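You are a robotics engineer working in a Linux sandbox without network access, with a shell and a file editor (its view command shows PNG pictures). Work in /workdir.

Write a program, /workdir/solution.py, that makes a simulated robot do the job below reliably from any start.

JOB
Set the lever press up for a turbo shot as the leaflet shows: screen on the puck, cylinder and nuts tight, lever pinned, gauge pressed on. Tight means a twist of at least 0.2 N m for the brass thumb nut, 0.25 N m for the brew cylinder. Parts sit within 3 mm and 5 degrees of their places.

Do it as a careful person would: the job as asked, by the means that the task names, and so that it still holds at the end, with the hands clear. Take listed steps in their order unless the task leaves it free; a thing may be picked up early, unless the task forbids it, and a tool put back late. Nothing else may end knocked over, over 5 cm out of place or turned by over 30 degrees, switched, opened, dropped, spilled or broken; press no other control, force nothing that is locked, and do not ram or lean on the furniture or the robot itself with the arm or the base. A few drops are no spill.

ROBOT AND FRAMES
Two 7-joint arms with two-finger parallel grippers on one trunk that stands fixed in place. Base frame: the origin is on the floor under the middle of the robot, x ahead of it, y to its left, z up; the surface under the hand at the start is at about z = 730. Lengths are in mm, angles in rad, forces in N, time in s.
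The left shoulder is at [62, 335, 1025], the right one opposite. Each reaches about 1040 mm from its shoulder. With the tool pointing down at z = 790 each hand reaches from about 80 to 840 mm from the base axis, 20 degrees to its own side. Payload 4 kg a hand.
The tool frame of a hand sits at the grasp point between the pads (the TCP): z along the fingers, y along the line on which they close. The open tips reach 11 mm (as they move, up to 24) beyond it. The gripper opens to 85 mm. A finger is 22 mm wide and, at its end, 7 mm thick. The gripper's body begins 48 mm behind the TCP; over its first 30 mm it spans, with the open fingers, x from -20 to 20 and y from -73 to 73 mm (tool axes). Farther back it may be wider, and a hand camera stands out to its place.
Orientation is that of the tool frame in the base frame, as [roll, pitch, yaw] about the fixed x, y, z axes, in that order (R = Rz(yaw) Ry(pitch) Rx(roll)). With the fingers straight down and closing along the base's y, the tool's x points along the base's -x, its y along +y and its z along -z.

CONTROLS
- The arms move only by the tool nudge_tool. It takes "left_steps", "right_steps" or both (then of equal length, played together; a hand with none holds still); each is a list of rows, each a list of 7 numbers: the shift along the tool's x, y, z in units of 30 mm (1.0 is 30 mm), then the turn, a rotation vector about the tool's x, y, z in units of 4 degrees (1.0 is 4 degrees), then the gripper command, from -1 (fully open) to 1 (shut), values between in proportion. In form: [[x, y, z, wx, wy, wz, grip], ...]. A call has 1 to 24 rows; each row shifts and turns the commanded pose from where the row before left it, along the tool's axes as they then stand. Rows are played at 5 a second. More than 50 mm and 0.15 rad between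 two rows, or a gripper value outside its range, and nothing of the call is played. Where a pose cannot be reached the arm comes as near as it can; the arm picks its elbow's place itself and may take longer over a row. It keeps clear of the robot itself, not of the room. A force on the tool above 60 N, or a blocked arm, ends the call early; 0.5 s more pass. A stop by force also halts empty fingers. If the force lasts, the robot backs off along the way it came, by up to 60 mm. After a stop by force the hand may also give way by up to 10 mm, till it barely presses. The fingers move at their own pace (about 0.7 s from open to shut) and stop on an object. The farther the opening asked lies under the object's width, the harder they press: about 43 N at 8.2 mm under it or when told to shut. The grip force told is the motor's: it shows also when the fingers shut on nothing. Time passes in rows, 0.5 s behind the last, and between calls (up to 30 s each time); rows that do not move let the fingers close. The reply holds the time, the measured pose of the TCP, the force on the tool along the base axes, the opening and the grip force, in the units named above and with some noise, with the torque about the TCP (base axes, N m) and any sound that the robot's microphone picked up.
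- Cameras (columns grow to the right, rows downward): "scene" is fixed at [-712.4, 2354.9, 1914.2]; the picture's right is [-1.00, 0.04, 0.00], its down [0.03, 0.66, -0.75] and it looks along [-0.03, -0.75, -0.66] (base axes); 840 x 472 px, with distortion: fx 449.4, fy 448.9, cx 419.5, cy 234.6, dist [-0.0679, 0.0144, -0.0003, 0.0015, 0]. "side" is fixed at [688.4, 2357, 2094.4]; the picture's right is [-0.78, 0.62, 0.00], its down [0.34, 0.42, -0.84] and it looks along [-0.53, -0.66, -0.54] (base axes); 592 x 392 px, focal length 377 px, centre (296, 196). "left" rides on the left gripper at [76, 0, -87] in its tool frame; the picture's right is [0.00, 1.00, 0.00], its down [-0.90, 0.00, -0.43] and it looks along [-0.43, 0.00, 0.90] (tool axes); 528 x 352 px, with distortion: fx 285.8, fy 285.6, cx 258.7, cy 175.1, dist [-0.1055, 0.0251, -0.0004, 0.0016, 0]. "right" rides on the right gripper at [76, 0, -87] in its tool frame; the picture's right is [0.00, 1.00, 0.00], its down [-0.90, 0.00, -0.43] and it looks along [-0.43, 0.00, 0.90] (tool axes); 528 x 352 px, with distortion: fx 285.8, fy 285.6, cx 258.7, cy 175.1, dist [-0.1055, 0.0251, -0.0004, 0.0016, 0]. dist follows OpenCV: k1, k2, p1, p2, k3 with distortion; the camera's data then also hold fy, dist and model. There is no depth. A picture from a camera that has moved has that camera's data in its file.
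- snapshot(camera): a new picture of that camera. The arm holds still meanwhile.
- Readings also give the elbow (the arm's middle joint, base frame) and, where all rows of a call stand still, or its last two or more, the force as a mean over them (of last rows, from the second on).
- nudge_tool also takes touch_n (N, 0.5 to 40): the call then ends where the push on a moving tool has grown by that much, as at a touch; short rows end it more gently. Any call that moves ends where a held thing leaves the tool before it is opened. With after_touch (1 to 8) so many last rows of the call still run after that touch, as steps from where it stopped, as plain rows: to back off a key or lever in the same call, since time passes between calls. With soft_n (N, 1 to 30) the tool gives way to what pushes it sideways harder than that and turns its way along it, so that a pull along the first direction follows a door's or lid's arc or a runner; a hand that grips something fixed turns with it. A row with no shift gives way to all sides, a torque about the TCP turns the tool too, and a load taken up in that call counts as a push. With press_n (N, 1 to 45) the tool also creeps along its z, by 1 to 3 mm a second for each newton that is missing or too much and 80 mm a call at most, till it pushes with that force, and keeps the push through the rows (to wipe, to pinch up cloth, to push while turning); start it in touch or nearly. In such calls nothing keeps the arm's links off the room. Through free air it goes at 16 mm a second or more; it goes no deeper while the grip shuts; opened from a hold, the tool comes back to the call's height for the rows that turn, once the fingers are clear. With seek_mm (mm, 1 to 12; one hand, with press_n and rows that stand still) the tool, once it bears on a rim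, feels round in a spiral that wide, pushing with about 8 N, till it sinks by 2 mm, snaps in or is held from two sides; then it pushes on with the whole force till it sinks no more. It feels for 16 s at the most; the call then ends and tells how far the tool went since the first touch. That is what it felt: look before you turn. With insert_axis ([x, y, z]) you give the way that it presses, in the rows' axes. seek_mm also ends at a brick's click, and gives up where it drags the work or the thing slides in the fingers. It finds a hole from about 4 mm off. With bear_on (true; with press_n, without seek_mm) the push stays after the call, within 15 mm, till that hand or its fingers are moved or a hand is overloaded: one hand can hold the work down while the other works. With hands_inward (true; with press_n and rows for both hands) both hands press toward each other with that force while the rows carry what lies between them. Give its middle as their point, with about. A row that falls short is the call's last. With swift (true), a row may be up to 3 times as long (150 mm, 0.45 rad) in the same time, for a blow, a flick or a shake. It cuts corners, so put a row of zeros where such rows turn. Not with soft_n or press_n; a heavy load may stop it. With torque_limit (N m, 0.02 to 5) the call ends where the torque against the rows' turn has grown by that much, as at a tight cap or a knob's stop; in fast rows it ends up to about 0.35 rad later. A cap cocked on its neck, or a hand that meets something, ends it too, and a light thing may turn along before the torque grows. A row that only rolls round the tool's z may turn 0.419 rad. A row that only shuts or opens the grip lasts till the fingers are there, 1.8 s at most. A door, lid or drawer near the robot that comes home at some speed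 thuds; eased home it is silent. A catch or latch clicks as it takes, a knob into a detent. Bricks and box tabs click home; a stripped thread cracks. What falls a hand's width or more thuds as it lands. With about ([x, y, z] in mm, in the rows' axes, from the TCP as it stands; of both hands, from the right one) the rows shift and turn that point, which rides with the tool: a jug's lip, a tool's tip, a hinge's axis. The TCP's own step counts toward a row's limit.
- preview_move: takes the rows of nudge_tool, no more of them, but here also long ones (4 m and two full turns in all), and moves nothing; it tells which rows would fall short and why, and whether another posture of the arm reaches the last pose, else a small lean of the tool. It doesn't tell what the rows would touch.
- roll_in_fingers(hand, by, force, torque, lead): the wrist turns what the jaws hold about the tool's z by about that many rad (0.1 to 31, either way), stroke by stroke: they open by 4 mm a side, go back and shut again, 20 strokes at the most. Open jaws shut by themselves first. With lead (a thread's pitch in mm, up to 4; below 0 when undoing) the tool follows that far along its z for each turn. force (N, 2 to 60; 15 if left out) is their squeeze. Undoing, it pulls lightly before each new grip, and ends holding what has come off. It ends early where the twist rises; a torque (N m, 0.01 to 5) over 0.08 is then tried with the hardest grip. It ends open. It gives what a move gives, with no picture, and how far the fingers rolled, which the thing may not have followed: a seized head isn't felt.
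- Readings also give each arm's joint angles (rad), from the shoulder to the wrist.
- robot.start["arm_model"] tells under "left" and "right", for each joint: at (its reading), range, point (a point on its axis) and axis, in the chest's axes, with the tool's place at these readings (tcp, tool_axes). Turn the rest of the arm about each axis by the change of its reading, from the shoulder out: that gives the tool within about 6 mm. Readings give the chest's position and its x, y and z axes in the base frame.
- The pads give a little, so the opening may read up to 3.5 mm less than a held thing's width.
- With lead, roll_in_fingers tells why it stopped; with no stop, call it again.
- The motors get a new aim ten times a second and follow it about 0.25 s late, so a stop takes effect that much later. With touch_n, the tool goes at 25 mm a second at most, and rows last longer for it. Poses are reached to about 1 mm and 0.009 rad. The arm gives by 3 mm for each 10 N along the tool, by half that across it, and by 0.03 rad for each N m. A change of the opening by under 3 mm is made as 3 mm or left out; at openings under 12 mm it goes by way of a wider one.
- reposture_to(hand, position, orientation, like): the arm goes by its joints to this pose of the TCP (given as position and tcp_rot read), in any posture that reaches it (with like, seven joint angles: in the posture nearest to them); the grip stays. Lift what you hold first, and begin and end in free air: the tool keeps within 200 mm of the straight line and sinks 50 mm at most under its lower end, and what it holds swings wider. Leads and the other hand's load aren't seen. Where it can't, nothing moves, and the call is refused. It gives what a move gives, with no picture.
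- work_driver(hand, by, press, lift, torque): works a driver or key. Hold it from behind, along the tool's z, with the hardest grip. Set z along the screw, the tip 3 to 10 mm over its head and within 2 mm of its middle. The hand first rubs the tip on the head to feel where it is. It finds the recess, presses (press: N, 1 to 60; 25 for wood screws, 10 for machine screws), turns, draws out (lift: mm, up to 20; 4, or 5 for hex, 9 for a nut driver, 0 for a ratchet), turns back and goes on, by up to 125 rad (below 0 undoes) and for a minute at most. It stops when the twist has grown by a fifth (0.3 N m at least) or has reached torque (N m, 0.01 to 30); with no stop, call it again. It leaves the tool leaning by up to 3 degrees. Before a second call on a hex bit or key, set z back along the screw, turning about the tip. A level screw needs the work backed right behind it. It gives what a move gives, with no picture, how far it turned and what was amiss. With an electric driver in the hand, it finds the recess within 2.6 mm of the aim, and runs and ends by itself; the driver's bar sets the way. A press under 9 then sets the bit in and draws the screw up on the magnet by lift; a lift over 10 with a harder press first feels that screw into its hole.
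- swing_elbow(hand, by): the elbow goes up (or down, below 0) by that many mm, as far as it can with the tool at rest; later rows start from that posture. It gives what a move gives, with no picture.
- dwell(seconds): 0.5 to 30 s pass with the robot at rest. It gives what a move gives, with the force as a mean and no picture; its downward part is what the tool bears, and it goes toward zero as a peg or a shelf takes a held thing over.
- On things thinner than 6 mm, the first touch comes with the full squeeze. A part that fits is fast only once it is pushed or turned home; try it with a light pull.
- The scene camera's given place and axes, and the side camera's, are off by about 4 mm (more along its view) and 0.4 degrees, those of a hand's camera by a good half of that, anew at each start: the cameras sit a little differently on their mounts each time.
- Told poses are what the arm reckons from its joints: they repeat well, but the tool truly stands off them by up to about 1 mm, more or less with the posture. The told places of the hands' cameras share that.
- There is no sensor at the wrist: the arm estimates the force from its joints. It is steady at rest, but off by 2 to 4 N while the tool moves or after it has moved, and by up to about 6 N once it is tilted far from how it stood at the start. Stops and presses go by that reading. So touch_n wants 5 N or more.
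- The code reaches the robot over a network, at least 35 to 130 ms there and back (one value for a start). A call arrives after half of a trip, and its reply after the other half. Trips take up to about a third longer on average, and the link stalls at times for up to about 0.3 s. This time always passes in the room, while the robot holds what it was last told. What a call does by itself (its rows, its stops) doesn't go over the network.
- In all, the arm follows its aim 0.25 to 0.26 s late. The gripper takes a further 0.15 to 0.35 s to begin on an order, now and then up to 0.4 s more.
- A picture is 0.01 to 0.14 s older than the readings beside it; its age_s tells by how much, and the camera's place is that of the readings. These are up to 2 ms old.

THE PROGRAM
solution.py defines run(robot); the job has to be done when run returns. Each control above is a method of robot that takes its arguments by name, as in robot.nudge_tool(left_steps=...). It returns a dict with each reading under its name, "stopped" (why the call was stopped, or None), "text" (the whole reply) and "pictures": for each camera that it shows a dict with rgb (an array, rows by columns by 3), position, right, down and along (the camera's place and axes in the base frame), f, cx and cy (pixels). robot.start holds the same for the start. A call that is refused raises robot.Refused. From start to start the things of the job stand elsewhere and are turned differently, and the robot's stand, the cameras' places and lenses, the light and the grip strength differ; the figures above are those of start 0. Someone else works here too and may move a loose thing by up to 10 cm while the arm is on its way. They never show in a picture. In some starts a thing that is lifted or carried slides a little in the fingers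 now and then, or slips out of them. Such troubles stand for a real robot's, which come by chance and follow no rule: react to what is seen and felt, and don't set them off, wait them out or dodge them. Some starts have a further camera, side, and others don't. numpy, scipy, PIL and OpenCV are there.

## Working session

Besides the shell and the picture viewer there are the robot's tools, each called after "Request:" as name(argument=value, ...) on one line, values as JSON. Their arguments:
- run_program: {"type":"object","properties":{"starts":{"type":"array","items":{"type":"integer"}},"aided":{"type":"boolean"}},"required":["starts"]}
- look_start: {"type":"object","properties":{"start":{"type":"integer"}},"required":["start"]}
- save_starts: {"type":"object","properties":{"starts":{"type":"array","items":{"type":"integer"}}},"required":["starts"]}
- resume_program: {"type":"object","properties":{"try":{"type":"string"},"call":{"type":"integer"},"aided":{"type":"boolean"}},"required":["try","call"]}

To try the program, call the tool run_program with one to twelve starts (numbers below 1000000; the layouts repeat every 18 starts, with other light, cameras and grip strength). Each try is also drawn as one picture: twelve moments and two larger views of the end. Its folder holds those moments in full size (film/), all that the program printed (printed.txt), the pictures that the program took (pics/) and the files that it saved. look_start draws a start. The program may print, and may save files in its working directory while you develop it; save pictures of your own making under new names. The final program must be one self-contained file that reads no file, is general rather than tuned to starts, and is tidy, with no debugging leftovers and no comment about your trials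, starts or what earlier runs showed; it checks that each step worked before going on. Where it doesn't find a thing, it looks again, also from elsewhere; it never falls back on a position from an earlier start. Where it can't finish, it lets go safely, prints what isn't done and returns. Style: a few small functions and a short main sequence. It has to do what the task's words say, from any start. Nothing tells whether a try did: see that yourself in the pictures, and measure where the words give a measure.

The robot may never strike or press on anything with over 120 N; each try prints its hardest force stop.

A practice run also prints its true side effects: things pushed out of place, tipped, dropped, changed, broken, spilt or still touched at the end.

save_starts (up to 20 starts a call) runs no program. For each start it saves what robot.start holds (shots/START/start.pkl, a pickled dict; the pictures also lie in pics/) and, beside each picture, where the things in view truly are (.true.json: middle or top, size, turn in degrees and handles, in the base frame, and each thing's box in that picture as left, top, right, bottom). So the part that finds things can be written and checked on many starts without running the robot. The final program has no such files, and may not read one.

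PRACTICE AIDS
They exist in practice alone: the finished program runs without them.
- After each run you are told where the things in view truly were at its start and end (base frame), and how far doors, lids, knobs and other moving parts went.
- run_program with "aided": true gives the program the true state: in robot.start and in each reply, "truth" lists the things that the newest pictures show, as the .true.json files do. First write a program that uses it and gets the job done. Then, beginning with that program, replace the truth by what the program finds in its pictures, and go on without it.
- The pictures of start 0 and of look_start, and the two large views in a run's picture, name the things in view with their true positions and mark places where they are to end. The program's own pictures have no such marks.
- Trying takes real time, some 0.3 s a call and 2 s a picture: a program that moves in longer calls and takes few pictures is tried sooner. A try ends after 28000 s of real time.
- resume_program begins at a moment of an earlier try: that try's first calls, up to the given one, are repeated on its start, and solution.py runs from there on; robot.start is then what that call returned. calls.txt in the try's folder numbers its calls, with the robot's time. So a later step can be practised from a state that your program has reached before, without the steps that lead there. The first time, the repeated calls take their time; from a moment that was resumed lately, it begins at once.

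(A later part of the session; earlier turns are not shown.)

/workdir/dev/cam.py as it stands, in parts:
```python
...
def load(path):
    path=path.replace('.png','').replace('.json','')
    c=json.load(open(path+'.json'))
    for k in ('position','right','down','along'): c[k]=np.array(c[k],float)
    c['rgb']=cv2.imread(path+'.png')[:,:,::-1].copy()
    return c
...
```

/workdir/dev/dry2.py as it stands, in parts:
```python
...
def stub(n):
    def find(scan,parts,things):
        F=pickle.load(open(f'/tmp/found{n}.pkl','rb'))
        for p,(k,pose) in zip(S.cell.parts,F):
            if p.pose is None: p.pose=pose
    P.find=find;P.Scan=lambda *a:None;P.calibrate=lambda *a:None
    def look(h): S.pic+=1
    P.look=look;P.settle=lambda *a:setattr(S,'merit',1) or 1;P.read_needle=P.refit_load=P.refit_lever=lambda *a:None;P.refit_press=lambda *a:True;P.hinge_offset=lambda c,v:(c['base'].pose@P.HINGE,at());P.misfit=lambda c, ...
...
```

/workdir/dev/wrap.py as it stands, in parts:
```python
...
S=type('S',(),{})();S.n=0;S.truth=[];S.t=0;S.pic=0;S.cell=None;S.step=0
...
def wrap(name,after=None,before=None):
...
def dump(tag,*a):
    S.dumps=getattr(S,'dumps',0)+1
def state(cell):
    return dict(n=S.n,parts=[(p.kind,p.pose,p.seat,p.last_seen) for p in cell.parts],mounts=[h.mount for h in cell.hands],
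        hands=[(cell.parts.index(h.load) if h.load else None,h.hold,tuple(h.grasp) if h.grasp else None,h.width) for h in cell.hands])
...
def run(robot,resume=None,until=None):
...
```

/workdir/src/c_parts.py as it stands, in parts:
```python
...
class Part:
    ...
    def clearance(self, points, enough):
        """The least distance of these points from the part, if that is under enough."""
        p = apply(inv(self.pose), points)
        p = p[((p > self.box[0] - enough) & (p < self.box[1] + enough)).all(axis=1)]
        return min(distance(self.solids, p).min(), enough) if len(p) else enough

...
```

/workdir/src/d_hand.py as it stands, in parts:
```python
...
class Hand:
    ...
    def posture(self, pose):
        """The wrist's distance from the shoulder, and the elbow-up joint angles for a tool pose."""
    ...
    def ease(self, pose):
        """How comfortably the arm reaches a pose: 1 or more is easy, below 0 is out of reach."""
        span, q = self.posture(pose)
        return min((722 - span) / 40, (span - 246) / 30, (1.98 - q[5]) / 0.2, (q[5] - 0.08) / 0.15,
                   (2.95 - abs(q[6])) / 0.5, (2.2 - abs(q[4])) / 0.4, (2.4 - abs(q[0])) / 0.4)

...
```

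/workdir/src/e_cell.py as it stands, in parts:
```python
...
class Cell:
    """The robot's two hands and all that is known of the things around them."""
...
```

```bash
cd /workdir; cat dev/wrap.py dev/dry2.py dev/load.py dev/rv.py dev/sub.py dev/par.sh; ls /tmp/found*.pkl
```

```text
"""dev wrapper: the program of src/ with logging, state dumps and resuming"""
import sys,json,os,time,pickle,traceback
sys.path.insert(0,'/workdir/dev')
import load as P
from load import np,at,apply,inv,gap,heading,tilt,raised
from aid import NAMES,CENTRE
from lib0 import Rec
P.cv2.setNumThreads(1)
S=type('S',(),{})();S.n=0;S.truth=[];S.t=0;S.pic=0;S.cell=None;S.step=0
def log(*a): print('%3d %4.0f'%(S.n,S.t),*a,flush=True)
class Robot(Rec):
    def __getattr__(s,n):
        f=Rec.__getattr__(s,n)
        def g(**k):
            S.n+=1;r=f(**k);S.t=r.get('t',S.t)
            if n=='snapshot': S.pic+=1
            if r.get('truth'): S.truth=r['truth']
            if r.get('heard'): log('   HEARD',r['heard'])
            st=r.get('stopped')
            if st and 'as much as was asked' not in st and 'torque grew' not in st: log('   STOP',st[8:110])
            if 'short' in r.get('text',''): log('   SHORT',[l[:160] for l in r['text'].split('\n') if 'short' in l])
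            return r
        return g
def err(p,pose=None):
    pose=p.pose if pose is None else pose
    if pose is None or p.kind not in CENTRE: return ''
    c=apply(pose,np.array(CENTRE[p.kind],float));T=[x for x in S.truth if NAMES.get(x['name'])==p.kind]
    if not T: return 'e=?'
    x=min(T,key=lambda x:np.linalg.norm(x['centre']-c));e=c-x['centre']
    y='' if p.kind in P.AXES and p.kind!='gauge' else ' y%+.1f'%((heading(pose)-x['yaw']+90)%180-90)
    return 'e=(%.1f %.1f %.1f)%s t%.0f/%.0f'%(*e,y,tilt(pose),x['tilt'])
def wrap(name,after=None,before=None):
    f=getattr(P,name,None)
    if f is None: return
    def g(*a,**k):
        b=before(*a,**k) if before else None
        t=time.process_time();r=f(*a,**k);S.cpu=time.process_time()-t
        if after: after(r,b,*a,**k)
        return r
    setattr(P,name,g)
def dump(tag,*a):
    S.dumps=getattr(S,'dumps',0)+1
def state(cell):
    return dict(n=S.n,parts=[(p.kind,p.pose,p.seat,p.last_seen) for p in cell.parts],mounts=[h.mount for h in cell.hands],
        hands=[(cell.parts.index(h.load) if h.load else None,h.hold,tuple(h.grasp) if h.grasp else None,h.width) for h in cell.hands])
def restore(cell,st):
    for p,(k,pose,seat,ls) in zip(cell.parts,st['parts']): p.pose,p.seat,p.last_seen=pose,seat,ls
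    for h,m,(l,hold,g,w) in zip(cell.hands,st['mounts'],st['hands']): h.mount=m;h.load=None if l is None else cell.parts[l];h.hold=hold;h.grasp=g and P.Grasp(*g);h.width=w
def w_attempt(cell,step,*a):
    S.cell=cell;log('=====',S.step,step.__name__,*a,'pics',S.pic,'cpu %.0f'%time.process_time());pickle.dump(state(cell),open('step%02d.pkl'%S.step,'wb'));S.step+=1
wrap('attempt',before=w_attempt)
def w_look(hand):
    if S.cell: pickle.dump(state(S.cell),S.states);S.states.flush()
wrap('look',before=w_look)
def w_find(r,b,scan,parts,things):
    log('find %.0fs'%S.cpu,'missing',[p.kind for p in parts if p.pose is None],[(p.kind,*p.frame[:3,3].round().astype(int).tolist(),round(tilt(p.pose))) for p in parts if p.pose is not None and p in b] if len(b)<5 else '')
wrap('find',w_find,lambda scan,parts,things:[p for p in parts if p.pose is None])
wrap('prepare',lambda r,b,cell,part,*a,**k:log('plan',part.kind,r.hand.side,'cost %.2f lean %.0f cpu %.1f'%(r.cost,tilt(r.placed@r.grasp.pose@P.DOWN),S.cpu)))
def w_examine(r,b,cell,hand,part,hover): log('examine',part.kind,'m=%.2f'%S.merit,'d=%.1f/%.1f'%gap(b,part.frame),err(part))
wrap('examine',w_examine,lambda cell,hand,part,hover:part.frame)
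wrap('settle',lambda r,b,*a,**k:setattr(S,'merit',r))
wrap('take',lambda r,b,cell,part,plan:log('took w=%.1f'%plan.hand['opening']))
def w_load(r,b,cell,hand,views):
    d=inv(b)@hand.hold@at(*hand.load.middle);m=hand.load.middle
    log('load m=%.2f'%P.likeness([hand.load],views,cell.things(hand.load))[0],'d=',((hand.hold@at(*m))[:3,3]-(b@at(*m))[:3,3]).round(1),np.degrees(P.rotvec(hand.hold@inv(b))).round(1),err(hand.load))
wrap('refit_load',w_load,lambda cell,hand,views:hand.hold)
def w_press(r,b,cell,views,point,mate=None):
    B=cell['base'];m=mate or B
    log('press',r,'m=%.2f'%P.likeness(cell.press(),views,cell.things(*cell.press()))[0],'d=',(B.pose-b)[:3,3].round(1),'%.1f'%((heading(B.pose)-heading(b)+180)%360-180),m.kind,err(m),'cpu %.1f'%S.cpu)
wrap('refit_press',w_press,lambda cell,*a,**k:cell['base'].pose)
def w_desc(r,b,hand,place,*a): log('advance left=%.1f'%r,'xyz',(hand.load.pose-place)[:3,3].round(1),'F',hand['force'].round(0))
wrap('advance',w_desc)
wrap('hinge_offset',lambda r,b,cell,views:log('hinge off',r[1][:3,3].round(1),np.degrees(P.rotvec(r[1])).round(1),'m=%.2f'%P.likeness([cell['lever']],views,cell.things(cell['lever']))[0],err(cell['lever'])))
def w_ph(r,b,cell):
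    (lr,),(h,),(g,)=r[0];(pr,),(o,),(pg,)=r[1];H=cell['base'].pose@P.HINGE
    log('hinge','lever',h.side,g.pose[:3,3].round(),g.pose[0,0].round(1),'pin cost',pg.cost,'lean %.0f'%tilt(pr[0]@pg.pose@P.DOWN),'room %.0f'%P.room_between(h,H@g.pose,o,pr[0]@pg.pose),'cpu %.1f'%S.cpu)
wrap('plan_hinge',w_ph)
wrap('viewpoint',lambda r,b,cell,hand,*a:log('view',r,'el %.0f'%(tilt(hand.pose@hand.mount)-90)))
def w_misfit(r,b,cell,part,views): log('misfit',part.kind,'%.1fmm %.1fdeg m=%.2f'%r[:3],((r[3]@at(*part.middle))-part.frame)[:3,3].round(1),'seat',err(part))
wrap('misfit',w_misfit)
wrap('twist',lambda r,b,hand,*a:log('twist',r,'T',hand['ft_torque'][2],'need %.2f'%a[-1]))
def w_roll(r,b,hand,deg,**k):
    if k: S.turned=getattr(S,'turned',0)+r[0]
    if r[1]: log('roll stop after %.0f of %.0f total %.0f'%(r[0],deg,S.turned),hand['force'].round(0));S.turned=0
wrap('roll',w_roll)
wrap('set_down',lambda r,b,cell,hand,*a:log('set down',b.kind,b.frame[:3,3].round()),lambda cell,hand,*a:hand.load)
_press=P.Hand.press
def press(h,d,f,**k):
    a=h.pose;r=_press(h,d,f,**k);log('push',f,k,'moved',(h.pose-a)[:3,3].round(1));return r
P.Hand.press=press
def run(robot,resume=None,until=None):
    robot=Robot(robot);S.states=open('states.pkl','wb')
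    if until: P.STEPS[:]=P.STEPS[:until]
    if not resume: return P.run(robot)
    d,k=resume;robot.start=dict(robot.start)
    robot.start['arm_model']=pickle.load(open('/workdir/shots/71/start.pkl','rb'))['arm_model']
    cell=P.Cell(robot);restore(cell,pickle.load(open(f'/workdir/runs/{d}/step{k:02d}.pkl','rb')));S.step=k
    for _,step,*a in P.STEPS[k:]:
        if not P.attempt(cell,step,*a): break
    P.attempt(cell,P.recover)
"""python3 dev/dry2.py starts... : plays the program on a perfect robot with vision stubbed, to find planning errors"""
import sys,os; sys.path.insert(0,'/workdir/dev')
import wrap
from wrap import P,np,pickle,at,S
from scipy.spatial.transform import Rotation
class Dry:
    Refused=KeyError
    def __init__(s,start): s.start=start; s.r=dict(start); s.r.update(stopped=None,text=''); s.r.pop('pictures'); s.r.pop('truth',0); s.turn=0
    def set(s,h,T): s.r[h+'_position']=T[:3,3].tolist();s.r[h+'_tcp_rot']=Rotation.from_matrix(T[:3,:3]).as_euler('xyz').tolist()
    def nudge_tool(s,**k):
        r=s.r=dict(s.r);r['stopped']=None;r.pop('heard',0)
        for h in('left','right'):
            if h+'_steps' not in k: continue
            T=at(*r[h+'_position']);T[:3,:3]=Rotation.from_euler('xyz',r[h+'_tcp_rot']).as_matrix();rows=k[h+'_steps']
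            for w in rows:
                w=np.array(w);pure=np.abs(w[:5]).max()<1e-9
                assert np.linalg.norm(w[:3])*30<=50 and np.radians(np.linalg.norm(w[3:6])*4)<=(.419 if pure else .15),w
                M=P.spun(np.radians(w[3:6]*4));M[:3,3]=w[:3]*30;T=T@M
            hand=S.cell and S.cell.hands[h=='right']
            if k.get('touch_n')==6 and hand.load and s.floor is not None and (over:=((T@hand.hold)[:3,3]-s.floor[0])@s.floor[1])>0: T=at(*-over*s.floor[1])@T;r['stopped']='as much as was asked'
            if 'insert_axis' in k and abs(T[2,:3]@k['insert_axis'])<.3: T=T@at(*np.array(k['insert_axis'])*24)
            s.set(h,T);r[h+'_opening']=max((1-w[6])*42.5,s.w[h] if w[6]>.99 else 0);r['t']+=.5+.2*len(rows)
            if 'torque_limit' in k:
                s.turn+=1
                if s.turn%3==0: r['stopped']='torque grew'
            r[h+'_ft_torque']=[0,0,.6*(w[6]>.99 and len(rows)==1)]
            if 'press_n' in k: r['heard']='snap'
        return r
    def reposture_to(s,hand,position,orientation,like):
        s.r=dict(s.r);s.r[hand+'_position']=position;s.r[hand+'_tcp_rot']=orientation;s.r[hand+'_joint angles']=like;return s.r
    def dwell(s,**k): return s.r
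class NoRec:
    def __init__(s,r): s._r=r;s.start=r.start;s.Refused=r.Refused
wrap.Rec.__init__=NoRec.__init__;wrap.Rec.__getattr__=lambda s,n:getattr(s._r,n)
def stub(n):
    def find(scan,parts,things):
        F=pickle.load(open(f'/tmp/found{n}.pkl','rb'))
        for p,(k,pose) in zip(S.cell.parts,F):
            if p.pose is None: p.pose=pose
    P.find=find;P.Scan=lambda *a:None;P.calibrate=lambda *a:None
    def look(h): S.pic+=1
    P.look=look;P.settle=lambda *a:setattr(S,'merit',1) or 1;P.read_needle=P.refit_load=P.refit_lever=lambda *a:None;P.refit_press=lambda *a:True;P.hinge_offset=lambda c,v:(c['base'].pose@P.HINGE,at());P.misfit=lambda c,p,v:(0,0,1,p.pose)
take,tighten,descend=P.take,P.tighten,P.advance
def take2(cell,part,plan): D.w[plan.hand.side]=plan.grasp.width;return take(cell,part,plan)
def tighten2(cell,part,th): D.w=dict(left=th.grasp.width,right=th.grasp.width);return tighten(cell,part,th)
def descend2(hand,place,entry,way=P.DOWNWARD): D.floor=(place[:3,3],way);return descend(hand,place,entry,way)
P.take,P.tighten,P.advance=take2,tighten2,descend2
os.makedirs('/tmp/dry',exist_ok=True);os.chdir('/tmp/dry')
full=os.environ.get('V');log0=wrap.log
wrap.log=lambda *a: log0(*a) if full or a[0] in('plan','set down','hinge','view') else None
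for n in map(int,sys.argv[1:]):
    print('#### start',n);S.n=S.pic=S.step=0;S.cell=None;stub(n);D=Dry(pickle.load(open(f'/workdir/shots/{n}/start.pkl','rb')));D.w={};D.floor=None;wrap.run(D)
    print('calls',S.n,'t',round(S.t),'pics',S.pic)
import sys,glob,os,pickle,time
sys.path.insert(0,'/workdir/dev')
for _f in sorted(glob.glob('/workdir/src/*.py')): exec(compile(open(_f).read(),_f,'exec'))
from lib0 import Rec, readlog
"""python3 dev/rv.py RUN call[:kinds][:zoom] ... -> v/a.png ; pictures of a wrapped run with the state (before that look) drawn in"""
import sys; sys.path.insert(0,'/workdir/dev')
from data import *
import wrap
def rundir(r): return glob.glob(f'/workdir/runs/{r}*')[0] if not r.startswith('/') else r
@functools.lru_cache(1)
def loadrun(r):
    d=rundir(r);L=readlog(d);ST={};f=open(d+'/states.pkl','rb')
    while True:
        try: s=pickle.load(f);ST[s['n']+1]=s
        except EOFError: break
    return L,ST
AM=pickle.load(open('/workdir/shots/71/start.pkl','rb'))['arm_model']
def scene(r,n,at_call=None):
    """cell and view of call n"""
    L,ST=loadrun(r);last=next(x for name,k,x in L[n::-1] if 'left_position' in x)
    class R: start=dict(last,arm_model=AM)
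    c=Cell(R);st=ST[at_call or n]
    for p,(k,pose,seat,ls) in zip(c.parts,st['parts']): p.pose,p.seat,p.last_seen=pose,seat,ls
    for h,m,(l,hold,g,w) in zip(c.hands,st['mounts'],st['hands']): h.mount=m;h.load=None if l is None else c.parts[l];h.hold=hold;h.grasp=g and Grasp(*g);h.width=w
    side=L[n][1]['camera'];h=c.hands[side=='right'];v=View(h,L[n][2]['pictures'][side]);v.name=str(n);v.truth=L[n][2].get('truth')
    return c,v
if __name__=='__main__':
    ims=[]
    for a in sys.argv[2:]:
        n,kinds,z=(a.split(':')+['',''])[:3];c,v=scene(sys.argv[1],int(n));T=c.things()
        ps=[p for p in T if p.kind in kinds.split(',')] if kinds else [p for p in T if p.kind not in('board','leaflet')]
        if z:
            uv=v.project(apply(ps[0].pose,ps[0].middle));r=int(z);box=(uv[0]-r,uv[1]-r*2/3,uv[0]+r,uv[1]+r*2/3)
        else: box=(0,0,528,352)
        ims.append(draw(v,ps if kinds!='-' else [],T,size=750,box=box))
    cv2.imwrite('/workdir/v/a.png',tile(ims,2 if len(ims)>1 else 1))
def sub(f,a,b,n=1):
    f='/workdir/'+(f if '/' in f else 'src/'+f);s=open(f).read(); assert s.count(a)>=1,(f,a); open(f,'w').write(s.replace(a,b) if n==0 else s.replace(a,b,n))
def cut(f,a,b,new):
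    """replace from the start of a up to (not including) b; b=None: to the end"""
    f='/workdir/'+(f if '/' in f else 'src/'+f);s=open(f).read();i=s.index(a);j=len(s) if b is None else s.index(b,i+1);open(f,'w').write(s[:i]+new+s[j:])
#!/bin/bash
# par.sh script args... : splits the args over two processes
export OPENBLAS_NUM_THREADS=1; ulimit -v 1900000; s=$1; shift; a=("$@"); n=$(( (${#a[@]}+1)/2 ))
timeout 570 python3 $s "${a[@]:0:$n}" > /tmp/o1 2>&1 &
timeout 570 python3 $s "${a[@]:$n}" > /tmp/o2 2>&1; wait; cat /tmp/o1 /tmp/o2
/tmp/found0.pkl
/tmp/found1.pkl
/tmp/found10.pkl
/tmp/found11.pkl
/tmp/found12.pkl
/tmp/found13.pkl
/tmp/found14.pkl
/tmp/found15.pkl
/tmp/found16.pkl
/tmp/found2.pkl
/tmp/found3.pkl
/tmp/found4.pkl
/tmp/found5.pkl
/tmp/found6.pkl
/tmp/found7.pkl
/tmp/found71.pkl
/tmp/found8.pkl
/tmp/found9.pkl
```

```bash
cd /workdir; export OPENBLAS_NUM_THREADS=1; bash dev/par.sh dev/dry2.py 0 1 2 3 4 5 6 7 8 9 10 11 12 13 14 15 16 | grep -v "^.* plan " | cut -c1-200
```

```text
#### start 0
224  448 hinge lever right [100.  -0.  17.] 0.9 pin cost 0.0 lean 15 room 41 cpu 1.1
243  498 view True el 40
calls 267 t 547 pics 78
#### start 1
224  452 hinge lever right [130.  -0.  17.] 1.0 pin cost 0.0 lean 60 room 100 cpu 1.4
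Trouble: the left hand finds no free way.
Trouble: the left hand has no room at its goal.
Trouble: the left hand has no room at its goal.
Trouble: the left hand has no room at its goal.
Trouble: the left hand has no room at its goal.
Trouble: the left hand has no room at its goal.
Not done: lever and pin, gauge
Trouble: the left hand has no room at its goal.
Trouble: the left hand has no room at its goal.
Trouble: the left hand has no room at its goal.
Trouble: the left hand has no room at its goal.
Trouble: the left hand has no room at its goal.
Trouble: the left hand has no room at its goal.
calls 230 t 465 pics 68
#### start 2
224  448 hinge lever right [100.  -0.  17.] 0.9 pin cost 0.7 lean 30 room 56 cpu 1.6
242  491 view True el 40
calls 265 t 539 pics 78
#### start 3
225  454 hinge lever right [100.  -0.  17.] 0.9 pin cost 0.7 lean 30 room 56 cpu 1.5
Trouble: no hand can take the lever as it lies.
229  461 hinge lever right [100.  -0.  17.] 0.9 pin cost 0.7 lean 30 room 56 cpu 1.5
Trouble: no hand can take the lever as it lies.
243  487 hinge lever right [100.  -0.  17.] 0.9 pin cost 0.7 lean 30 room 56 cpu 1.6
Trouble: no hand can take the lever as it lies.
247  494 hinge lever right [100.  -0.  17.] 0.9 pin cost 0.7 lean 30 room 56 cpu 1.5
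Trouble: no hand can take the lever as it lies.
261  521 hinge lever right [100.  -0.  17.] 0.9 pin cost 0.7 lean 30 room 56 cpu 1.6
Trouble: no hand can take the lever as it lies.
265  528 hinge lever right [100.  -0.  17.] 0.9 pin cost 0.7 lean 30 room 56 cpu 1.6
Trouble: no hand can take the lever as it lies.
Not done: lever and pin, gauge
calls 265 t 528 pics 99
#### start 4
227  467 hinge lever right [100.  -0.  17.] 0.9 pin cost 0.7 lean 30 room 56 cpu 1.7
239  495 set down pin [ 438. -177.  746.]
258  547 view True el 40
calls 281 t 596 pics 81
#### start 5
Trouble: the left hand finds no free way.
Trouble: the left hand finds no free way.
Trouble: the left hand finds no free way.
Trouble: the left hand finds no free way.
Trouble: the left hand finds no free way.
Trouble: the left hand finds no free way.
Not done: right nut, right nut tight, portafilter, basket, screen, cylinder, cylinder tight, piston, lever and pin, gauge
Trouble: the left hand finds no free way.
Trouble: the left hand finds no free way.
Trouble: the left hand finds no free way.
Trouble: the left hand finds no free way.
Trouble: the left hand finds no free way.
Trouble: the left hand finds no free way.
calls 117 t 235 pics 40
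#### start 6
Trouble: the pillar is nowhere to be seen.
Trouble: the pillar is nowhere to be seen.
Trouble: the pillar is nowhere to be seen.
Trouble: the pillar is nowhere to be seen.
Trouble: the pillar is nowhere to be seen.
Trouble: the pillar is nowhere to be seen.
Not done: right pillar, bridge, left nut, left nut tight, right nut, right nut tight, portafilter, basket, screen, cylinder, cylinder tight, piston, lever and pin, gauge
calls 138 t 261 pics 96
#### start 7
227  464 hinge lever right [130.  -0.  17.] 1.0 pin cost 0.7 lean 15 room 45 cpu 1.4
Trouble: the left hand finds no free way.
Trouble: the left hand finds no free way.
Trouble: the left hand finds no free way.
Trouble: the left hand finds no free way.
Trouble: the left hand finds no free way.
Trouble: the left hand finds no free way.
Not done: lever and pin, gauge
Trouble: the left hand finds no free way.
Trouble: the left hand finds no free way.
Trouble: the left hand finds no free way.
Trouble: the left hand finds no free way.
Trouble: the left hand finds no free way.
Trouble: the left hand finds no free way.
calls 233 t 476 pics 68
#### start 8
222  448 hinge lever right [160.  -0.  16.] 1.0 pin cost 0.7 lean 15 room 49 cpu 1.8
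239  488 view True el 40
calls 262 t 534 pics 78
#### start 9
Trouble: no hand can take the scale as it lies.
Trouble: no hand can take the scale as it lies.
Trouble: no hand can take the scale as it lies.
Trouble: no hand can take the scale as it lies.
Trouble: no hand can take the scale as it lies.
Trouble: no hand can take the scale as it lies.
Not done: scale, glass, left pillar, right pillar, bridge, left nut, left nut tight, right nut, right nut tight, portafilter, basket, screen, cylinder, cylinder tight, piston, lever and pin, gauge
calls 56 t 102 pics 45
#### start 10
224  456 hinge lever left [125.  -0.  16.] 1.0 pin cost 0.7 lean 45 room 64 cpu 1.3
Trouble: the left hand finds no free way.
Trouble: the left hand finds no free way.
Trouble: the left hand finds no free way.
Trouble: the left hand finds no free way.
Trouble: the left hand finds no free way.
Trouble: the left hand finds no free way.
Not done: lever and pin, gauge
Trouble: the left hand finds no free way.
Trouble: the left hand finds no free way.
Trouble: the left hand finds no free way.
Trouble: the left hand finds no free way.
Trouble: the left hand finds no free way.
Trouble: the left hand finds no free way.
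calls 240 t 497 pics 70
#### start 11
Trouble: the left hand finds no free way.
Trouble: the left hand finds no free way.
Trouble: the left hand finds no free way.
Trouble: the left hand finds no free way.
Trouble: the left hand finds no free way.
Trouble: the left hand finds no free way.
Not done: right nut, right nut tight, portafilter, basket, screen, cylinder, cylinder tight, piston, lever and pin, gauge
Trouble: the left hand finds no free way.
Trouble: the left hand finds no free way.
Trouble: the left hand finds no free way.
Trouble: the left hand finds no free way.
Trouble: the left hand finds no free way.
Trouble: the left hand finds no free way.
calls 123 t 250 pics 41
#### start 12
 90  192 set down nut [408. 211. 744.]
234  475 hinge lever right [100.  -0.  17.] 0.9 pin cost 0.7 lean 30 room 56 cpu 1.4
Trouble: the left hand finds no free way.
Trouble: the left hand finds no free way.
Trouble: the left hand finds no free way.
Trouble: the left hand finds no free way.
Trouble: the left hand finds no free way.
Trouble: the left hand finds no free way.
Not done: lever and pin, gauge
Trouble: the left hand finds no free way.
Trouble: the left hand finds no free way.
Trouble: the left hand finds no free way.
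Trouble: the left hand finds no free way.
Trouble: the left hand finds no free way.
Trouble: the left hand finds no free way.
calls 239 t 485 pics 70
#### start 13
224  458 hinge lever right [95. -0. 17.] 1.0 pin cost 0.7 lean 45 room 57 cpu 1.5
242  507 view True el 40
calls 265 t 555 pics 78
#### start 14
123  252 set down nut [433.  91. 746.]
Trouble: the lever is nowhere to be seen.
Trouble: the lever is nowhere to be seen.
Trouble: the lever is nowhere to be seen.
Trouble: the lever is nowhere to be seen.
Trouble: the lever is nowhere to be seen.
Trouble: the lever is nowhere to be seen.
Not done: lever and pin, gauge
calls 319 t 623 pics 141
#### start 15
231  467 hinge lever left [100.  -0.  17.] 0.9 pin cost 0.0 lean 30 room 56 cpu 1.9
243  494 set down lever [ 452. -226.  751.]
256  523 set down pin [410. 134. 748.]
Trouble: the left hand finds no free way.
272  564 set down pin [ 412. -316.  748.]
272  564 hinge lever left [95. -0. 17.] 1.0 pin cost 0.7 lean 60 room 66 cpu 1.6
Trouble: the left hand finds no free way.
Trouble: the left hand finds no free way.
Trouble: the right hand finds no free way.
Trouble: the right hand finds no free way.
Trouble: the right hand finds no free way.
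Not done: lever and pin, gauge
Trouble: the right hand finds no free way.
Trouble: the right hand finds no free way.
Trouble: the right hand finds no free way.
Trouble: the right hand finds no free way.
Trouble: the right hand finds no free way.
Trouble: the right hand finds no free way.
calls 291 t 601 pics 80
#### start 16
Trouble: the left hand finds no free way.
Trouble: the left hand finds no free way.
Trouble: the left hand finds no free way.
Trouble: the left hand finds no free way.
Trouble: the left hand finds no free way.
Trouble: the left hand finds no free way.
Not done: left pillar, right pillar, bridge, left nut, left nut tight, right nut, right nut tight, portafilter, basket, screen, cylinder, cylinder tight, piston, lever and pin, gauge
calls 41 t 83 pics 20
```

Request:
run_program(starts=[71], aided=true)

```text
start 71: the program ran to its end; ended at 1000 s after 467 calls; force stops 0; side effects: none; picture: runs/033_start71/film.png
truly, at the start (base frame, mm): press base middle [413.0, -92.0, 822.0], turned -91.0 degrees; slim scale middle [276.0, -29.0, 747.0], turned -30.0 degrees; shot glass middle [335.0, 234.0, 771.0], turned -43.0 degrees; walnut pillar middle [524.0, 281.0, 795.0], turned -91.0 degrees; walnut pillar middle [523.0, 219.0, 795.0], turned -91.0 degrees; red press bridge middle [432.0, 188.0, 805.0], turned -91.0 degrees; press portafilter middle [335.0, -265.0, 762.0], turned -91.0 degrees; tamped basket middle [290.0, -359.0, 752.0], turned -91.0 degrees; small puck screen middle [288.0, -451.0, 753.0], turned -91.0 degrees; press piston middle [388.0, -459.0, 783.0], turned -91.0 degrees; press lever middle [518.0, -308.0, 759.0], turned -91.0 degrees; hinge pin middle [226.0, 126.0, 738.0], turned -179.0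 degrees; brass thumb nut middle [338.0, 114.0, 747.0], turned -30.0 degrees; brass thumb nut middle [557.0, -7.0, 747.0], turned -170.0 degrees; brew cylinder middle [390.0, -363.0, 768.0], turned -91.0 degrees; pressure gauge middle [324.0, -522.0, 742.0], turned -157.0 degrees
truly, at the end (base frame, mm): press base middle [412.0, -92.0, 822.0], turned -91.0 degrees; slim scale middle [409.0, -92.0, 773.0], turned -92.0 degrees; shot glass middle [420.0, -92.0, 812.0], turned -74.0 degrees; walnut pillar middle [417.0, -192.0, 819.0], turned -153.0 degrees; walnut pillar middle [423.0, 7.0, 819.0], turned -93.0 degrees; red press bridge middle [420.0, -93.0, 931.0], turned -92.0 degrees; press portafilter middle [366.0, -92.0, 886.0], turned -92.0 degrees; tamped basket middle [419.0, -93.0, 898.0], turned -32.0 degrees; press piston middle [419.0, -93.0, 956.0], turned -47.0 degrees; press lever middle [418.0, -138.0, 979.0], turned -92.0 degrees; hinge pin middle [417.0, -39.0, 981.0], turned 88.0 degrees; brass thumb nut middle [418.0, -192.0, 893.0], turned -93.0 degrees; brass thumb nut middle [423.0, 8.0, 893.0], turned -158.0 degrees; brew cylinder middle [420.0, -94.0, 929.0], turned -57.0 degrees; pressure gauge middle [419.0, -93.0, 1002.0], turned -91.0 degrees; red towel middle [345.0, 500.0, 749.0], its own corners [[366.0, 522.0, 731.0], [409.0, 400.0, 732.0], [368.0, 393.0, 731.0], [245.0, 560.0, 731.0]], 32% lying open
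in [406.  88. 748.]
402  874 hinge lever right [100.  -0.  17.] 0.9 pin cost 0.7 lean 30 room 56 cpu 2.2
402  874 plan lever right cost 1.47 lean 30 cpu 0.0
402  874 plan pin left cost 2.99 lean 30 cpu 0.1
406  884 examine pin m=0.43 d=2.7/0.4 e=(0.2 0.3 -0.2) t0/113
410  891 took w=15.6
415  901 examine lever m=0.63 d=2.6/7.9 e=(0.5 1.3 -2.3) y-0.4 t1/0
419  908 took w=22.4
421  912 load m=0.44 d= [-0.8 -0.  -0.7] [ 0.   0.4 -0. ] e=(-0.2 2.5 -1.1) y-0.4 t0/1
421  912 press True m=0.55 d= [-2.1 -2.3  0. ] -0.8 bridge e=(-0.5 -1.9 -0.4) y-0.3 t0/0 cpu 0.5
423  918 advance left=-1.5 xyz [ 0.3  0.4 -1.5] F [ 1. -1.  2.]
424  926 view True el 40
425  926 press True m=0.43 d= [1.2 1.6 0. ] 0.8 bridge e=(0.7 -0.3 -0.4) y+0.5 t0/0 cpu 0.5
425  926 hinge off [2.  0.1 1.2] [ 0.1  0.6 -0.9] m=0.42 e=(0.1 2.0 1.8) y-0.4 t1/1
427  928 press True m=0.44 d= [-0.1 -0.3  0. ] 0.1 bridge e=(0.6 -0.6 -0.4) y+0.5 t0/0 cpu 0.6
427  928 hinge off [ 1.8  0.7 -0.2] [-0.  -0.1 -1.1] m=0.44 e=(0.3 0.9 0.9) y+0.4 t0/1
429  930 press True m=0.45 d= [ 0.  -0.1  0. ] -0.0 bridge e=(0.6 -0.7 -0.4) y+0.5 t0/0 cpu 0.5
429  930 hinge off [-0.5  0.6  0.3] [-0.  -0.1 -1. ] m=0.45 e=(0.3 1.1 1.0) y-0.6 t0/1
431  931 press True m=0.44 d= [ 0.1 -0.   0. ] -0.0 bridge e=(0.7 -0.7 -0.4) y+0.5 t0/0 cpu 0.6
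431  931 hinge off [-0.7  0.4  1. ] [-0.3  0.5 -0.9] m=0.44 e=(0.4 1.2 1.7) y-0.5 t1/1
434  937 load m=0.38 d= [ 0.3 -0.   0.1] [-0. -0.  0.] e=(1.7 0.2 -0.9) t30/142
436  943 advance left=-0.8 xyz [ 0.8  0.5 -0.4] F [-0.  1. -1.]
443  957 press True m=0.51 d= [-0.7 -0.4  0. ] -1.0 base e=(-0.5 -1.8 -0.5) y-1.6 t0/0 cpu 0.6
443  957 misfit lever 1.2mm 1.4deg m=0.58 [-0.2 -1.2  0.1] seat e=(0.0 -0.1 -1.6) y-0.6 t2/2
443  957 ===== 17 install gauge pics 83 cpu 73
444  961 plan gauge right cost 2.74 lean 0 cpu 0.1
448  966 examine gauge m=0.61 d=1.7/4.0 e=(0.5 -0.9 -1.9) y+3.0 t0/5
452  974 took w=39.4
454  979 load m=0.60 d= [ 1.4  0.  -4.5] [-0.3 -5.3  4. ] e=(2.4 -1.2 2.5) y-1.1 t5/5
454  979 press True m=0.52 d= [0.3 0.2 0. ] 0.2 piston e=(0.3 0.0 0.0) t0/0 cpu 0.6
456  984 advance left=2.2 xyz [ 0.8 -0.2  2.2] F [1. 0. 1.]
457  986 push 12 {} moved [ 0.3  0.3 -0.2]
458  987 push 17 {} moved [ 0.1  0.3 -0.3]
459  988    HEARD snap
459  988 push 22 {} moved [-0.1 -0.5 -0.8]
463  992 press True m=0.52 d= [0.4 0.2 0. ] 0.1 base e=(0.3 -1.4 -0.5) y-1.2 t0/0 cpu 0.6
463  992 misfit gauge 0.7mm 0.7deg m=0.63 [ 0.2 -0.1  0.6] seat e=(1.8 -0.7 1.5) y-1.2 t0/0
463  992 ===== 18 recover pics 87 cpu 75
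```

```bash
cd /workdir; grep -v "^.* examine\|took\| load \| press True" runs/033_start71/printed.txt | cut -c1-170 | head -120
```

```text
  2   14 ===== 0 get_ready pics 0 cpu 0
 30   49 find 33s missing [] 
 30   49 ===== 1 install scale 0 -12 pics 12 cpu 34
 30   49 plan scale right cost 0.11 lean 0 cpu 0.0
 42  102 advance left=1.2 xyz [0.5 0.6 1.2] F [ 0. -0.  0.]
 45  104 misfit scale 1.3mm 1.8deg m=0.78 [ 0.6 -0.1  1.1] seat e=(0.2 0.3 -1.5) y+0.7 t0/2
 45  104 ===== 2 install glass pics 16 cpu 35
 46  108 plan glass left cost 0.02 lean 0 cpu 0.1
 58  131 advance left=3.2 xyz [ 0.7 -0.8  3.2] F [0. 0. 1.]
 61  133 misfit glass 2.4mm 1.5deg m=0.38 [-1.8  1.1  1. ] seat e=(0.4 0.9 -2.0) t0/2
 61  133 ===== 3 install pillar -100 pics 20 cpu 36
 62  138 plan pillar left cost 0.09 lean 0 cpu 0.0
 75  165 advance left=-0.1 xyz [ 0.1  0.  -0.1] F [-0.  0.  1.]
 78  167 misfit pillar 0.4mm 0.4deg m=0.55 [ 0.2 -0.2  0.2] seat e=(0.7 -0.5 0.0) t0/0
 78  167 ===== 4 install pillar 100 pics 24 cpu 37
 79  172 plan pillar left cost 0.63 lean 15 cpu 0.1
 92  200 advance left=-0.0 xyz [ 0.7  0.3 -0. ] F [0. 1. 5.]
 95  203 misfit pillar 1.1mm 0.4deg m=0.50 [ 0.2 -1.  -0.3] seat e=(0.8 0.0 0.0) t0/0
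 95  203 ===== 5 install bridge pics 28 cpu 38
 97  211 plan bridge left cost 0.15 lean 0 cpu 0.0
109  233 advance left=-0.6 xyz [ 0.   0.2 -0.6] F [-1.  0. -2.]
112  236 misfit bridge 0.7mm 0.1deg m=0.69 [ 0.1  0.  -0.7] seat e=(0.7 1.0 -0.4) y-0.1 t0/0
112  236 ===== 6 install nut -100 pics 32 cpu 40
114  243 plan nut right cost 1.00 lean 0 cpu 0.2
126  264 advance left=6.6 xyz [-0.3 -0.6  6.6] F [-0.  0.  1.]
127  267    STOP in row 3 (right hand): it sank and bears again, or is held from two sides; the commanded pose is now t
127  267 push 8 {'seek_mm': 4} moved [-0.8 -0.1 -8.9]
130  269 misfit nut 1.0mm 2.0deg m=0.62 [-0.5  0.4 -0.7] seat e=(0.8 0.4 0.0) t0/0
130  269 ===== 7 screw_down nut -100 pics 36 cpu 41
195  437 roll stop after 24 of 80 total 2185 [ 1. -1.  1.]
204  447 twist (24, np.True_) T 0.45 need 0.24
208  450 misfit nut 0.6mm 1.8deg m=0.58 [-0.2  0.3 -0.4] seat e=(0.2 -0.8 0.0) t0/0
208  450 ===== 8 install nut 100 pics 38 cpu 42
210  456 plan nut right cost 1.51 lean 0 cpu 0.3
222  482 advance left=-1.2 xyz [-0.3  0.2 -1.2] F [ 0. -1.  1.]
225  484 misfit nut 0.4mm 1.1deg m=0.63 [ 0.4  0.2 -0.1] seat e=(1.2 -0.3 0.0) t0/0
225  484 ===== 9 screw_down nut 100 pics 42 cpu 44
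252  590 roll stop after 187 of 200 total 2190 [-2.  1.  1.]
259  600 twist (18, np.True_) T 0.39 need 0.23
263  603 misfit nut 0.7mm 2.2deg m=0.58 [ 0.5  0.2 -0.5] seat e=(-0.8 1.1 0.0) t0/0
263  603 ===== 10 install portafilter pics 44 cpu 46
265  609 plan portafilter right cost 0.16 lean 0 cpu 0.0
277  632 advance left=1.3 xyz [0.1 0.1 1.3] F [-0. -1. -1.]
280  635 misfit portafilter 0.9mm 0.4deg m=0.66 [ 0.4 -0.1  0.8] seat e=(0.8 -0.2 -0.5) y-0.5 t0/0
280  635 ===== 11 install basket pics 48 cpu 48
281  638 plan basket right cost 0.40 lean 8 cpu 0.2
293  661 advance left=0.8 xyz [ 0.1 -0.   0.8] F [ 0. -1.  2.]
296  663 misfit basket 1.4mm 0.5deg m=0.71 [0.8 1.  0.4] seat e=(0.1 0.2 -0.2) t0/0
296  663 ===== 12 install screen pics 52 cpu 50
297  667 plan screen right cost 1.07 lean 8 cpu 0.4
309  689 advance left=0.8 xyz [ 0.7 -0.   0.8] F [-0. -0.  2.]
312  691 misfit screen 0.3mm 1.6deg m=0.69 [-0.1 -0.1 -0.2] seat e=(1.0 -0.0 0.0) t0/0
312  691 ===== 13 install cylinder pics 56 cpu 52
313  695 plan cylinder right cost 0.04 lean 0 cpu 0.0
325  718 advance left=-0.7 xyz [ 0.5  0.4 -0.7] F [ 2.  0. -1.]
328  720 misfit cylinder 1.5mm 1.5deg m=0.62 [ 0.2  0.1 -1.5] seat e=(0.1 -0.0 -0.5) t0/0
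328  720 ===== 14 screw_down cylinder pics 60 cpu 54
342  759 roll stop after 60 of 104 total 372 [-1.  4.  2.]
349  768 twist (18, np.True_) T 0.45 need 0.33
353  771 misfit cylinder 1.8mm 1.0deg m=0.60 [-0.6 -0.5 -1.6] seat e=(0.9 1.3 -0.5) t0/0
353  771 ===== 15 install piston pics 62 cpu 55
355  779 plan piston right cost 0.03 lean 0 cpu 0.0
367  803 advance left=-0.6 xyz [-0.  -0.5 -0.6] F [-0. -0.  2.]
370  805 misfit piston 1.1mm 0.2deg m=0.46 [-0.4 -0.9  0.2] seat e=(2.7 1.4 0.0) t0/0
370  805 ===== 16 hinge_lever pics 66 cpu 57
371  809 hinge lever right [100.  -0.  17.] 0.9 pin cost 0.7 lean 30 room 56 cpu 2.0
371  809 plan lever right cost 1.47 lean 30 cpu 0.0
383  836 advance left=-4.2 xyz [ 0.7 -0.2 -4.2] F [ 1. -1.  2.]
386  844 set down pin [406.  88. 748.]
386  844 plan pin left cost 2.99 lean 30 cpu 2.2
Trouble: the left hand finds no free way.
398  865 advance left=-4.0 xyz [ 0.6 -0.9 -4. ] F [ 0. -0.  1.]
402  874 set down pin [406.  88. 748.]
402  874 hinge lever right [100.  -0.  17.] 0.9 pin cost 0.7 lean 30 room 56 cpu 2.2
402  874 plan lever right cost 1.47 lean 30 cpu 0.0
402  874 plan pin left cost 2.99 lean 30 cpu 0.1
423  918 advance left=-1.5 xyz [ 0.3  0.4 -1.5] F [ 1. -1.  2.]
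424  926 view True el 40
425  926 hinge off [2.  0.1 1.2] [ 0.1  0.6 -0.9] m=0.42 e=(0.1 2.0 1.8) y-0.4 t1/1
427  928 hinge off [ 1.8  0.7 -0.2] [-0.  -0.1 -1.1] m=0.44 e=(0.3 0.9 0.9) y+0.4 t0/1
429  930 hinge off [-0.5  0.6  0.3] [-0.  -0.1 -1. ] m=0.45 e=(0.3 1.1 1.0) y-0.6 t0/1
431  931 hinge off [-0.7  0.4  1. ] [-0.3  0.5 -0.9] m=0.44 e=(0.4 1.2 1.7) y-0.5 t1/1
436  943 advance left=-0.8 xyz [ 0.8  0.5 -0.4] F [-0.  1. -1.]
443  957 misfit lever 1.2mm 1.4deg m=0.58 [-0.2 -1.2  0.1] seat e=(0.0 -0.1 -1.6) y-0.6 t2/2
443  957 ===== 17 install gauge pics 83 cpu 73
444  961 plan gauge right cost 2.74 lean 0 cpu 0.1
456  984 advance left=2.2 xyz [ 0.8 -0.2  2.2] F [1. 0. 1.]
457  986 push 12 {} moved [ 0.3  0.3 -0.2]
458  987 push 17 {} moved [ 0.1  0.3 -0.3]
459  988    HEARD snap
459  988 push 22 {} moved [-0.1 -0.5 -0.8]
463  992 misfit gauge 0.7mm 0.7deg m=0.63 [ 0.2 -0.1  0.6] seat e=(1.8 -0.7 1.5) y-1.2 t0/0
463  992 ===== 18 recover pics 87 cpu 75
```

```bash
cd /workdir; cat >> dev/dry2.py <<'E'
E
python3 - <<'E'
import re
s=open('/workdir/dev/dry2.py').read()
s=s.replace("os.makedirs('/tmp/dry'","""way0=P.Cell.way
def way(cell,hand,goal,pace):
    try: return way0(cell,hand,goal,pace)
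    except P.NoWay as e:
        import traceback,collections
        why=collections.Counter()
        rooms=[cell.clearance(hand,[p]) for p in (hand.aim,goal)]
        print('   NOWAY in',[f.name for f in traceback.extract_stack()[-6:-1]],hand.side,hand.load and hand.load.kind,'rooms',np.round(rooms,1))
        for p in(hand.aim,goal): print('     ',p[:3,3].round(),'z',p[:3,2].round(2),'x',p[:3,0].round(2),'ease %.2f'%hand.ease(p),hand.posture(p)[0].round(),hand.posture(p)[1].round(2))
        pickle.dump((wrap.state(cell),dict(hand.reading),[h.reading for h in cell.hands],hand.side,goal),open(f'/tmp/noway{S.start}.pkl','wb'))
        if os.environ.get('STOP'): raise SystemError
        raise
P.Cell.way=way
os.makedirs('/tmp/dry'""")
s=s.replace("S.cell=None;stub(n);","S.cell=None;S.start=n;stub(n);").replace(";wrap.run(D)\n","\n    with P.contextlib.suppress(SystemError): wrap.run(D)\n")
open('/workdir/dev/dry2.py','w').write(s)
E
STOP=1 bash dev/par.sh dev/dry2.py 1 5 7 10 11 12 15 16 71 | grep -v "^.* plan " | cut -c1-200
```

```text
#### start 1
224  452 hinge lever right [130.  -0.  17.] 1.0 pin cost 0.0 lean 60 room 100 cpu 2.0
   NOWAY in ['g', 'attempt', 'hinge_lever', 'park', 'travel'] left pin rooms [-2.3 25. ]
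      [284.  28. 804.] z [ 0.24 -0.09 -0.97] x [-0.36 -0.93  0.  ] ease 1.04 321.0 [1.07 0.49 0.   2.28 0.79 0.24 0.11]
      [ 420.  560. 1080.] z [-0.  0. -1.] x [ 1. -0. -0.] ease 2.68 562.0 [-0.57  0.28  0.    1.42  0.    1.44  0.57]
calls 230 t 465 pics 68
#### start 5
   NOWAY in ['g', 'prepare', 'g', 'set_down', 'travel'] left nut rooms [25.  17.5]
      [658. 319. 809.] z [-0.06  0.09 -0.99] x [ 0.97  0.23 -0.04] ease 2.42 625.0 [ 0.06  0.95  0.    1.12  0.1   1.13 -0.34]
      [443. 118. 799.] z [ 0.35  0.36 -0.87] x [0.6  0.62 0.5 ] ease 1.18 427.0 [ 0.87  0.71  0.    1.93  0.83  0.74 -2.36]
calls 117 t 235 pics 40
#### start 7
227  464 hinge lever right [130.  -0.  17.] 1.0 pin cost 0.7 lean 15 room 45 cpu 1.9
   NOWAY in ['g', 'prepare', 'g', 'set_down', 'travel'] left pin rooms [ 9.2 20.3]
      [363.  61. 804.] z [-0.13 -0.23 -0.97] x [-0.47 -0.84  0.26] ease 1.96 404.0 [ 0.53  0.59  0.    2.01 -0.49  0.59  1.97]
      [379.  99. 793.] z [-0.  0. -1.] x [0.01 1.   0.  ] ease 1.53 402.0 [ 0.63  0.59  0.    2.02 -0.    0.53 -2.18]
calls 233 t 476 pics 68
#### start 10
224  456 hinge lever left [125.  -0.  16.] 1.0 pin cost 0.7 lean 45 room 64 cpu 1.8
   NOWAY in ['hinge_lever', 'insert', '<genexpr>', 'aim', 'travel'] left lever rooms [25. 24.]
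      [ 573. -203.  813.] z [ 0.14 -0.01 -0.99] x [ 0.01 -1.    0.02] ease 0.24 713.0 [0.85 1.22 0.   0.5  0.1  1.31 0.7 ]
      [ 571.   88. 1044.] z [-0.  0. -1.] x [ 0.95  0.3  -0.  ] ease 1.69 654.0 [ 0.44  0.64  0.    0.96  0.    1.54 -0.75]
calls 240 t 497 pics 70
#### start 11
   NOWAY in ['prepare', 'g', 'set_down', 'park', 'travel'] left None rooms [11.4 25. ]
      [447. 195. 812.] z [-0.48 -0.13 -0.87] x [ 0.84  0.22 -0.5 ] ease 3.45 547.0 [ 0.18  0.86  0.    1.48 -0.22  1.29 -0.32]
      [ 420.  560. 1080.] z [-0.  0. -1.] x [ 1. -0. -0.] ease 2.68 562.0 [-0.57  0.28  0.    1.42  0.    1.44  0.57]
calls 123 t 250 pics 41
#### start 12
 90  192 set down nut [408. 211. 744.]
234  475 hinge lever right [100.  -0.  17.] 0.9 pin cost 0.7 lean 30 room 56 cpu 1.9
   NOWAY in ['g', 'attempt', 'hinge_lever', 'park', 'travel'] left pin rooms [ 3.1 25. ]
      [565. -20. 806.] z [ 0. -0. -1.] x [-0.08  1.   -0.  ] ease 1.39 621.0 [ 0.61  0.94  0.    1.14 -0.    1.05 -2.25]
      [ 420.  560. 1080.] z [-0.  0. -1.] x [ 1. -0. -0.] ease 2.68 562.0 [-0.57  0.28  0.    1.42  0.    1.44  0.57]
calls 239 t 485 pics 70
#### start 15
231  467 hinge lever left [100.  -0.  17.] 0.9 pin cost 0.0 lean 30 room 56 cpu 2.3
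243  494 set down lever [ 452. -226.  751.]
256  523 set down pin [410. 134. 748.]
   NOWAY in ['g', 'take', 'g', 'examine', 'travel'] left None rooms [25. 25.]
      [ 420.  560. 1080.] z [-0.  0. -1.] x [ 1. -0. -0.] ease 2.68 562.0 [-0.57  0.28  0.    1.42  0.    1.44  0.57]
      [ 429. -242.  851.] z [ 0.41  0.29 -0.87] x [-0.71 -0.5  -0.5 ] ease 0.30 710.0 [1.22 1.21 0.   0.53 0.5  1.55 1.26]
calls 264 t 544 pics 74
#### start 16
   NOWAY in ['g', 'take', 'g', 'examine', 'travel'] left None rooms [25. 25.]
      [ 420.  560. 1080.] z [ 0.  0. -1.] x [ 1. -0.  0.] ease 2.68 562.0 [-0.57  0.28  0.    1.42 -0.    1.44  0.57]
      [ 686. -146.  854.] z [-0.03 -0.5  -0.87] x [-0.06 -0.86  0.5 ] ease 0.06 720.0 [ 0.47  1.26  0.    0.42 -0.5   1.28  1.27]
calls 41 t 83 pics 20
#### start 71
222  438 hinge lever right [100.  -0.  17.] 0.9 pin cost 0.7 lean 30 room 56 cpu 2.2
234  466 set down pin [405.  88. 746.]
251  508 view True el 40
calls 274 t 554 pics 81
```

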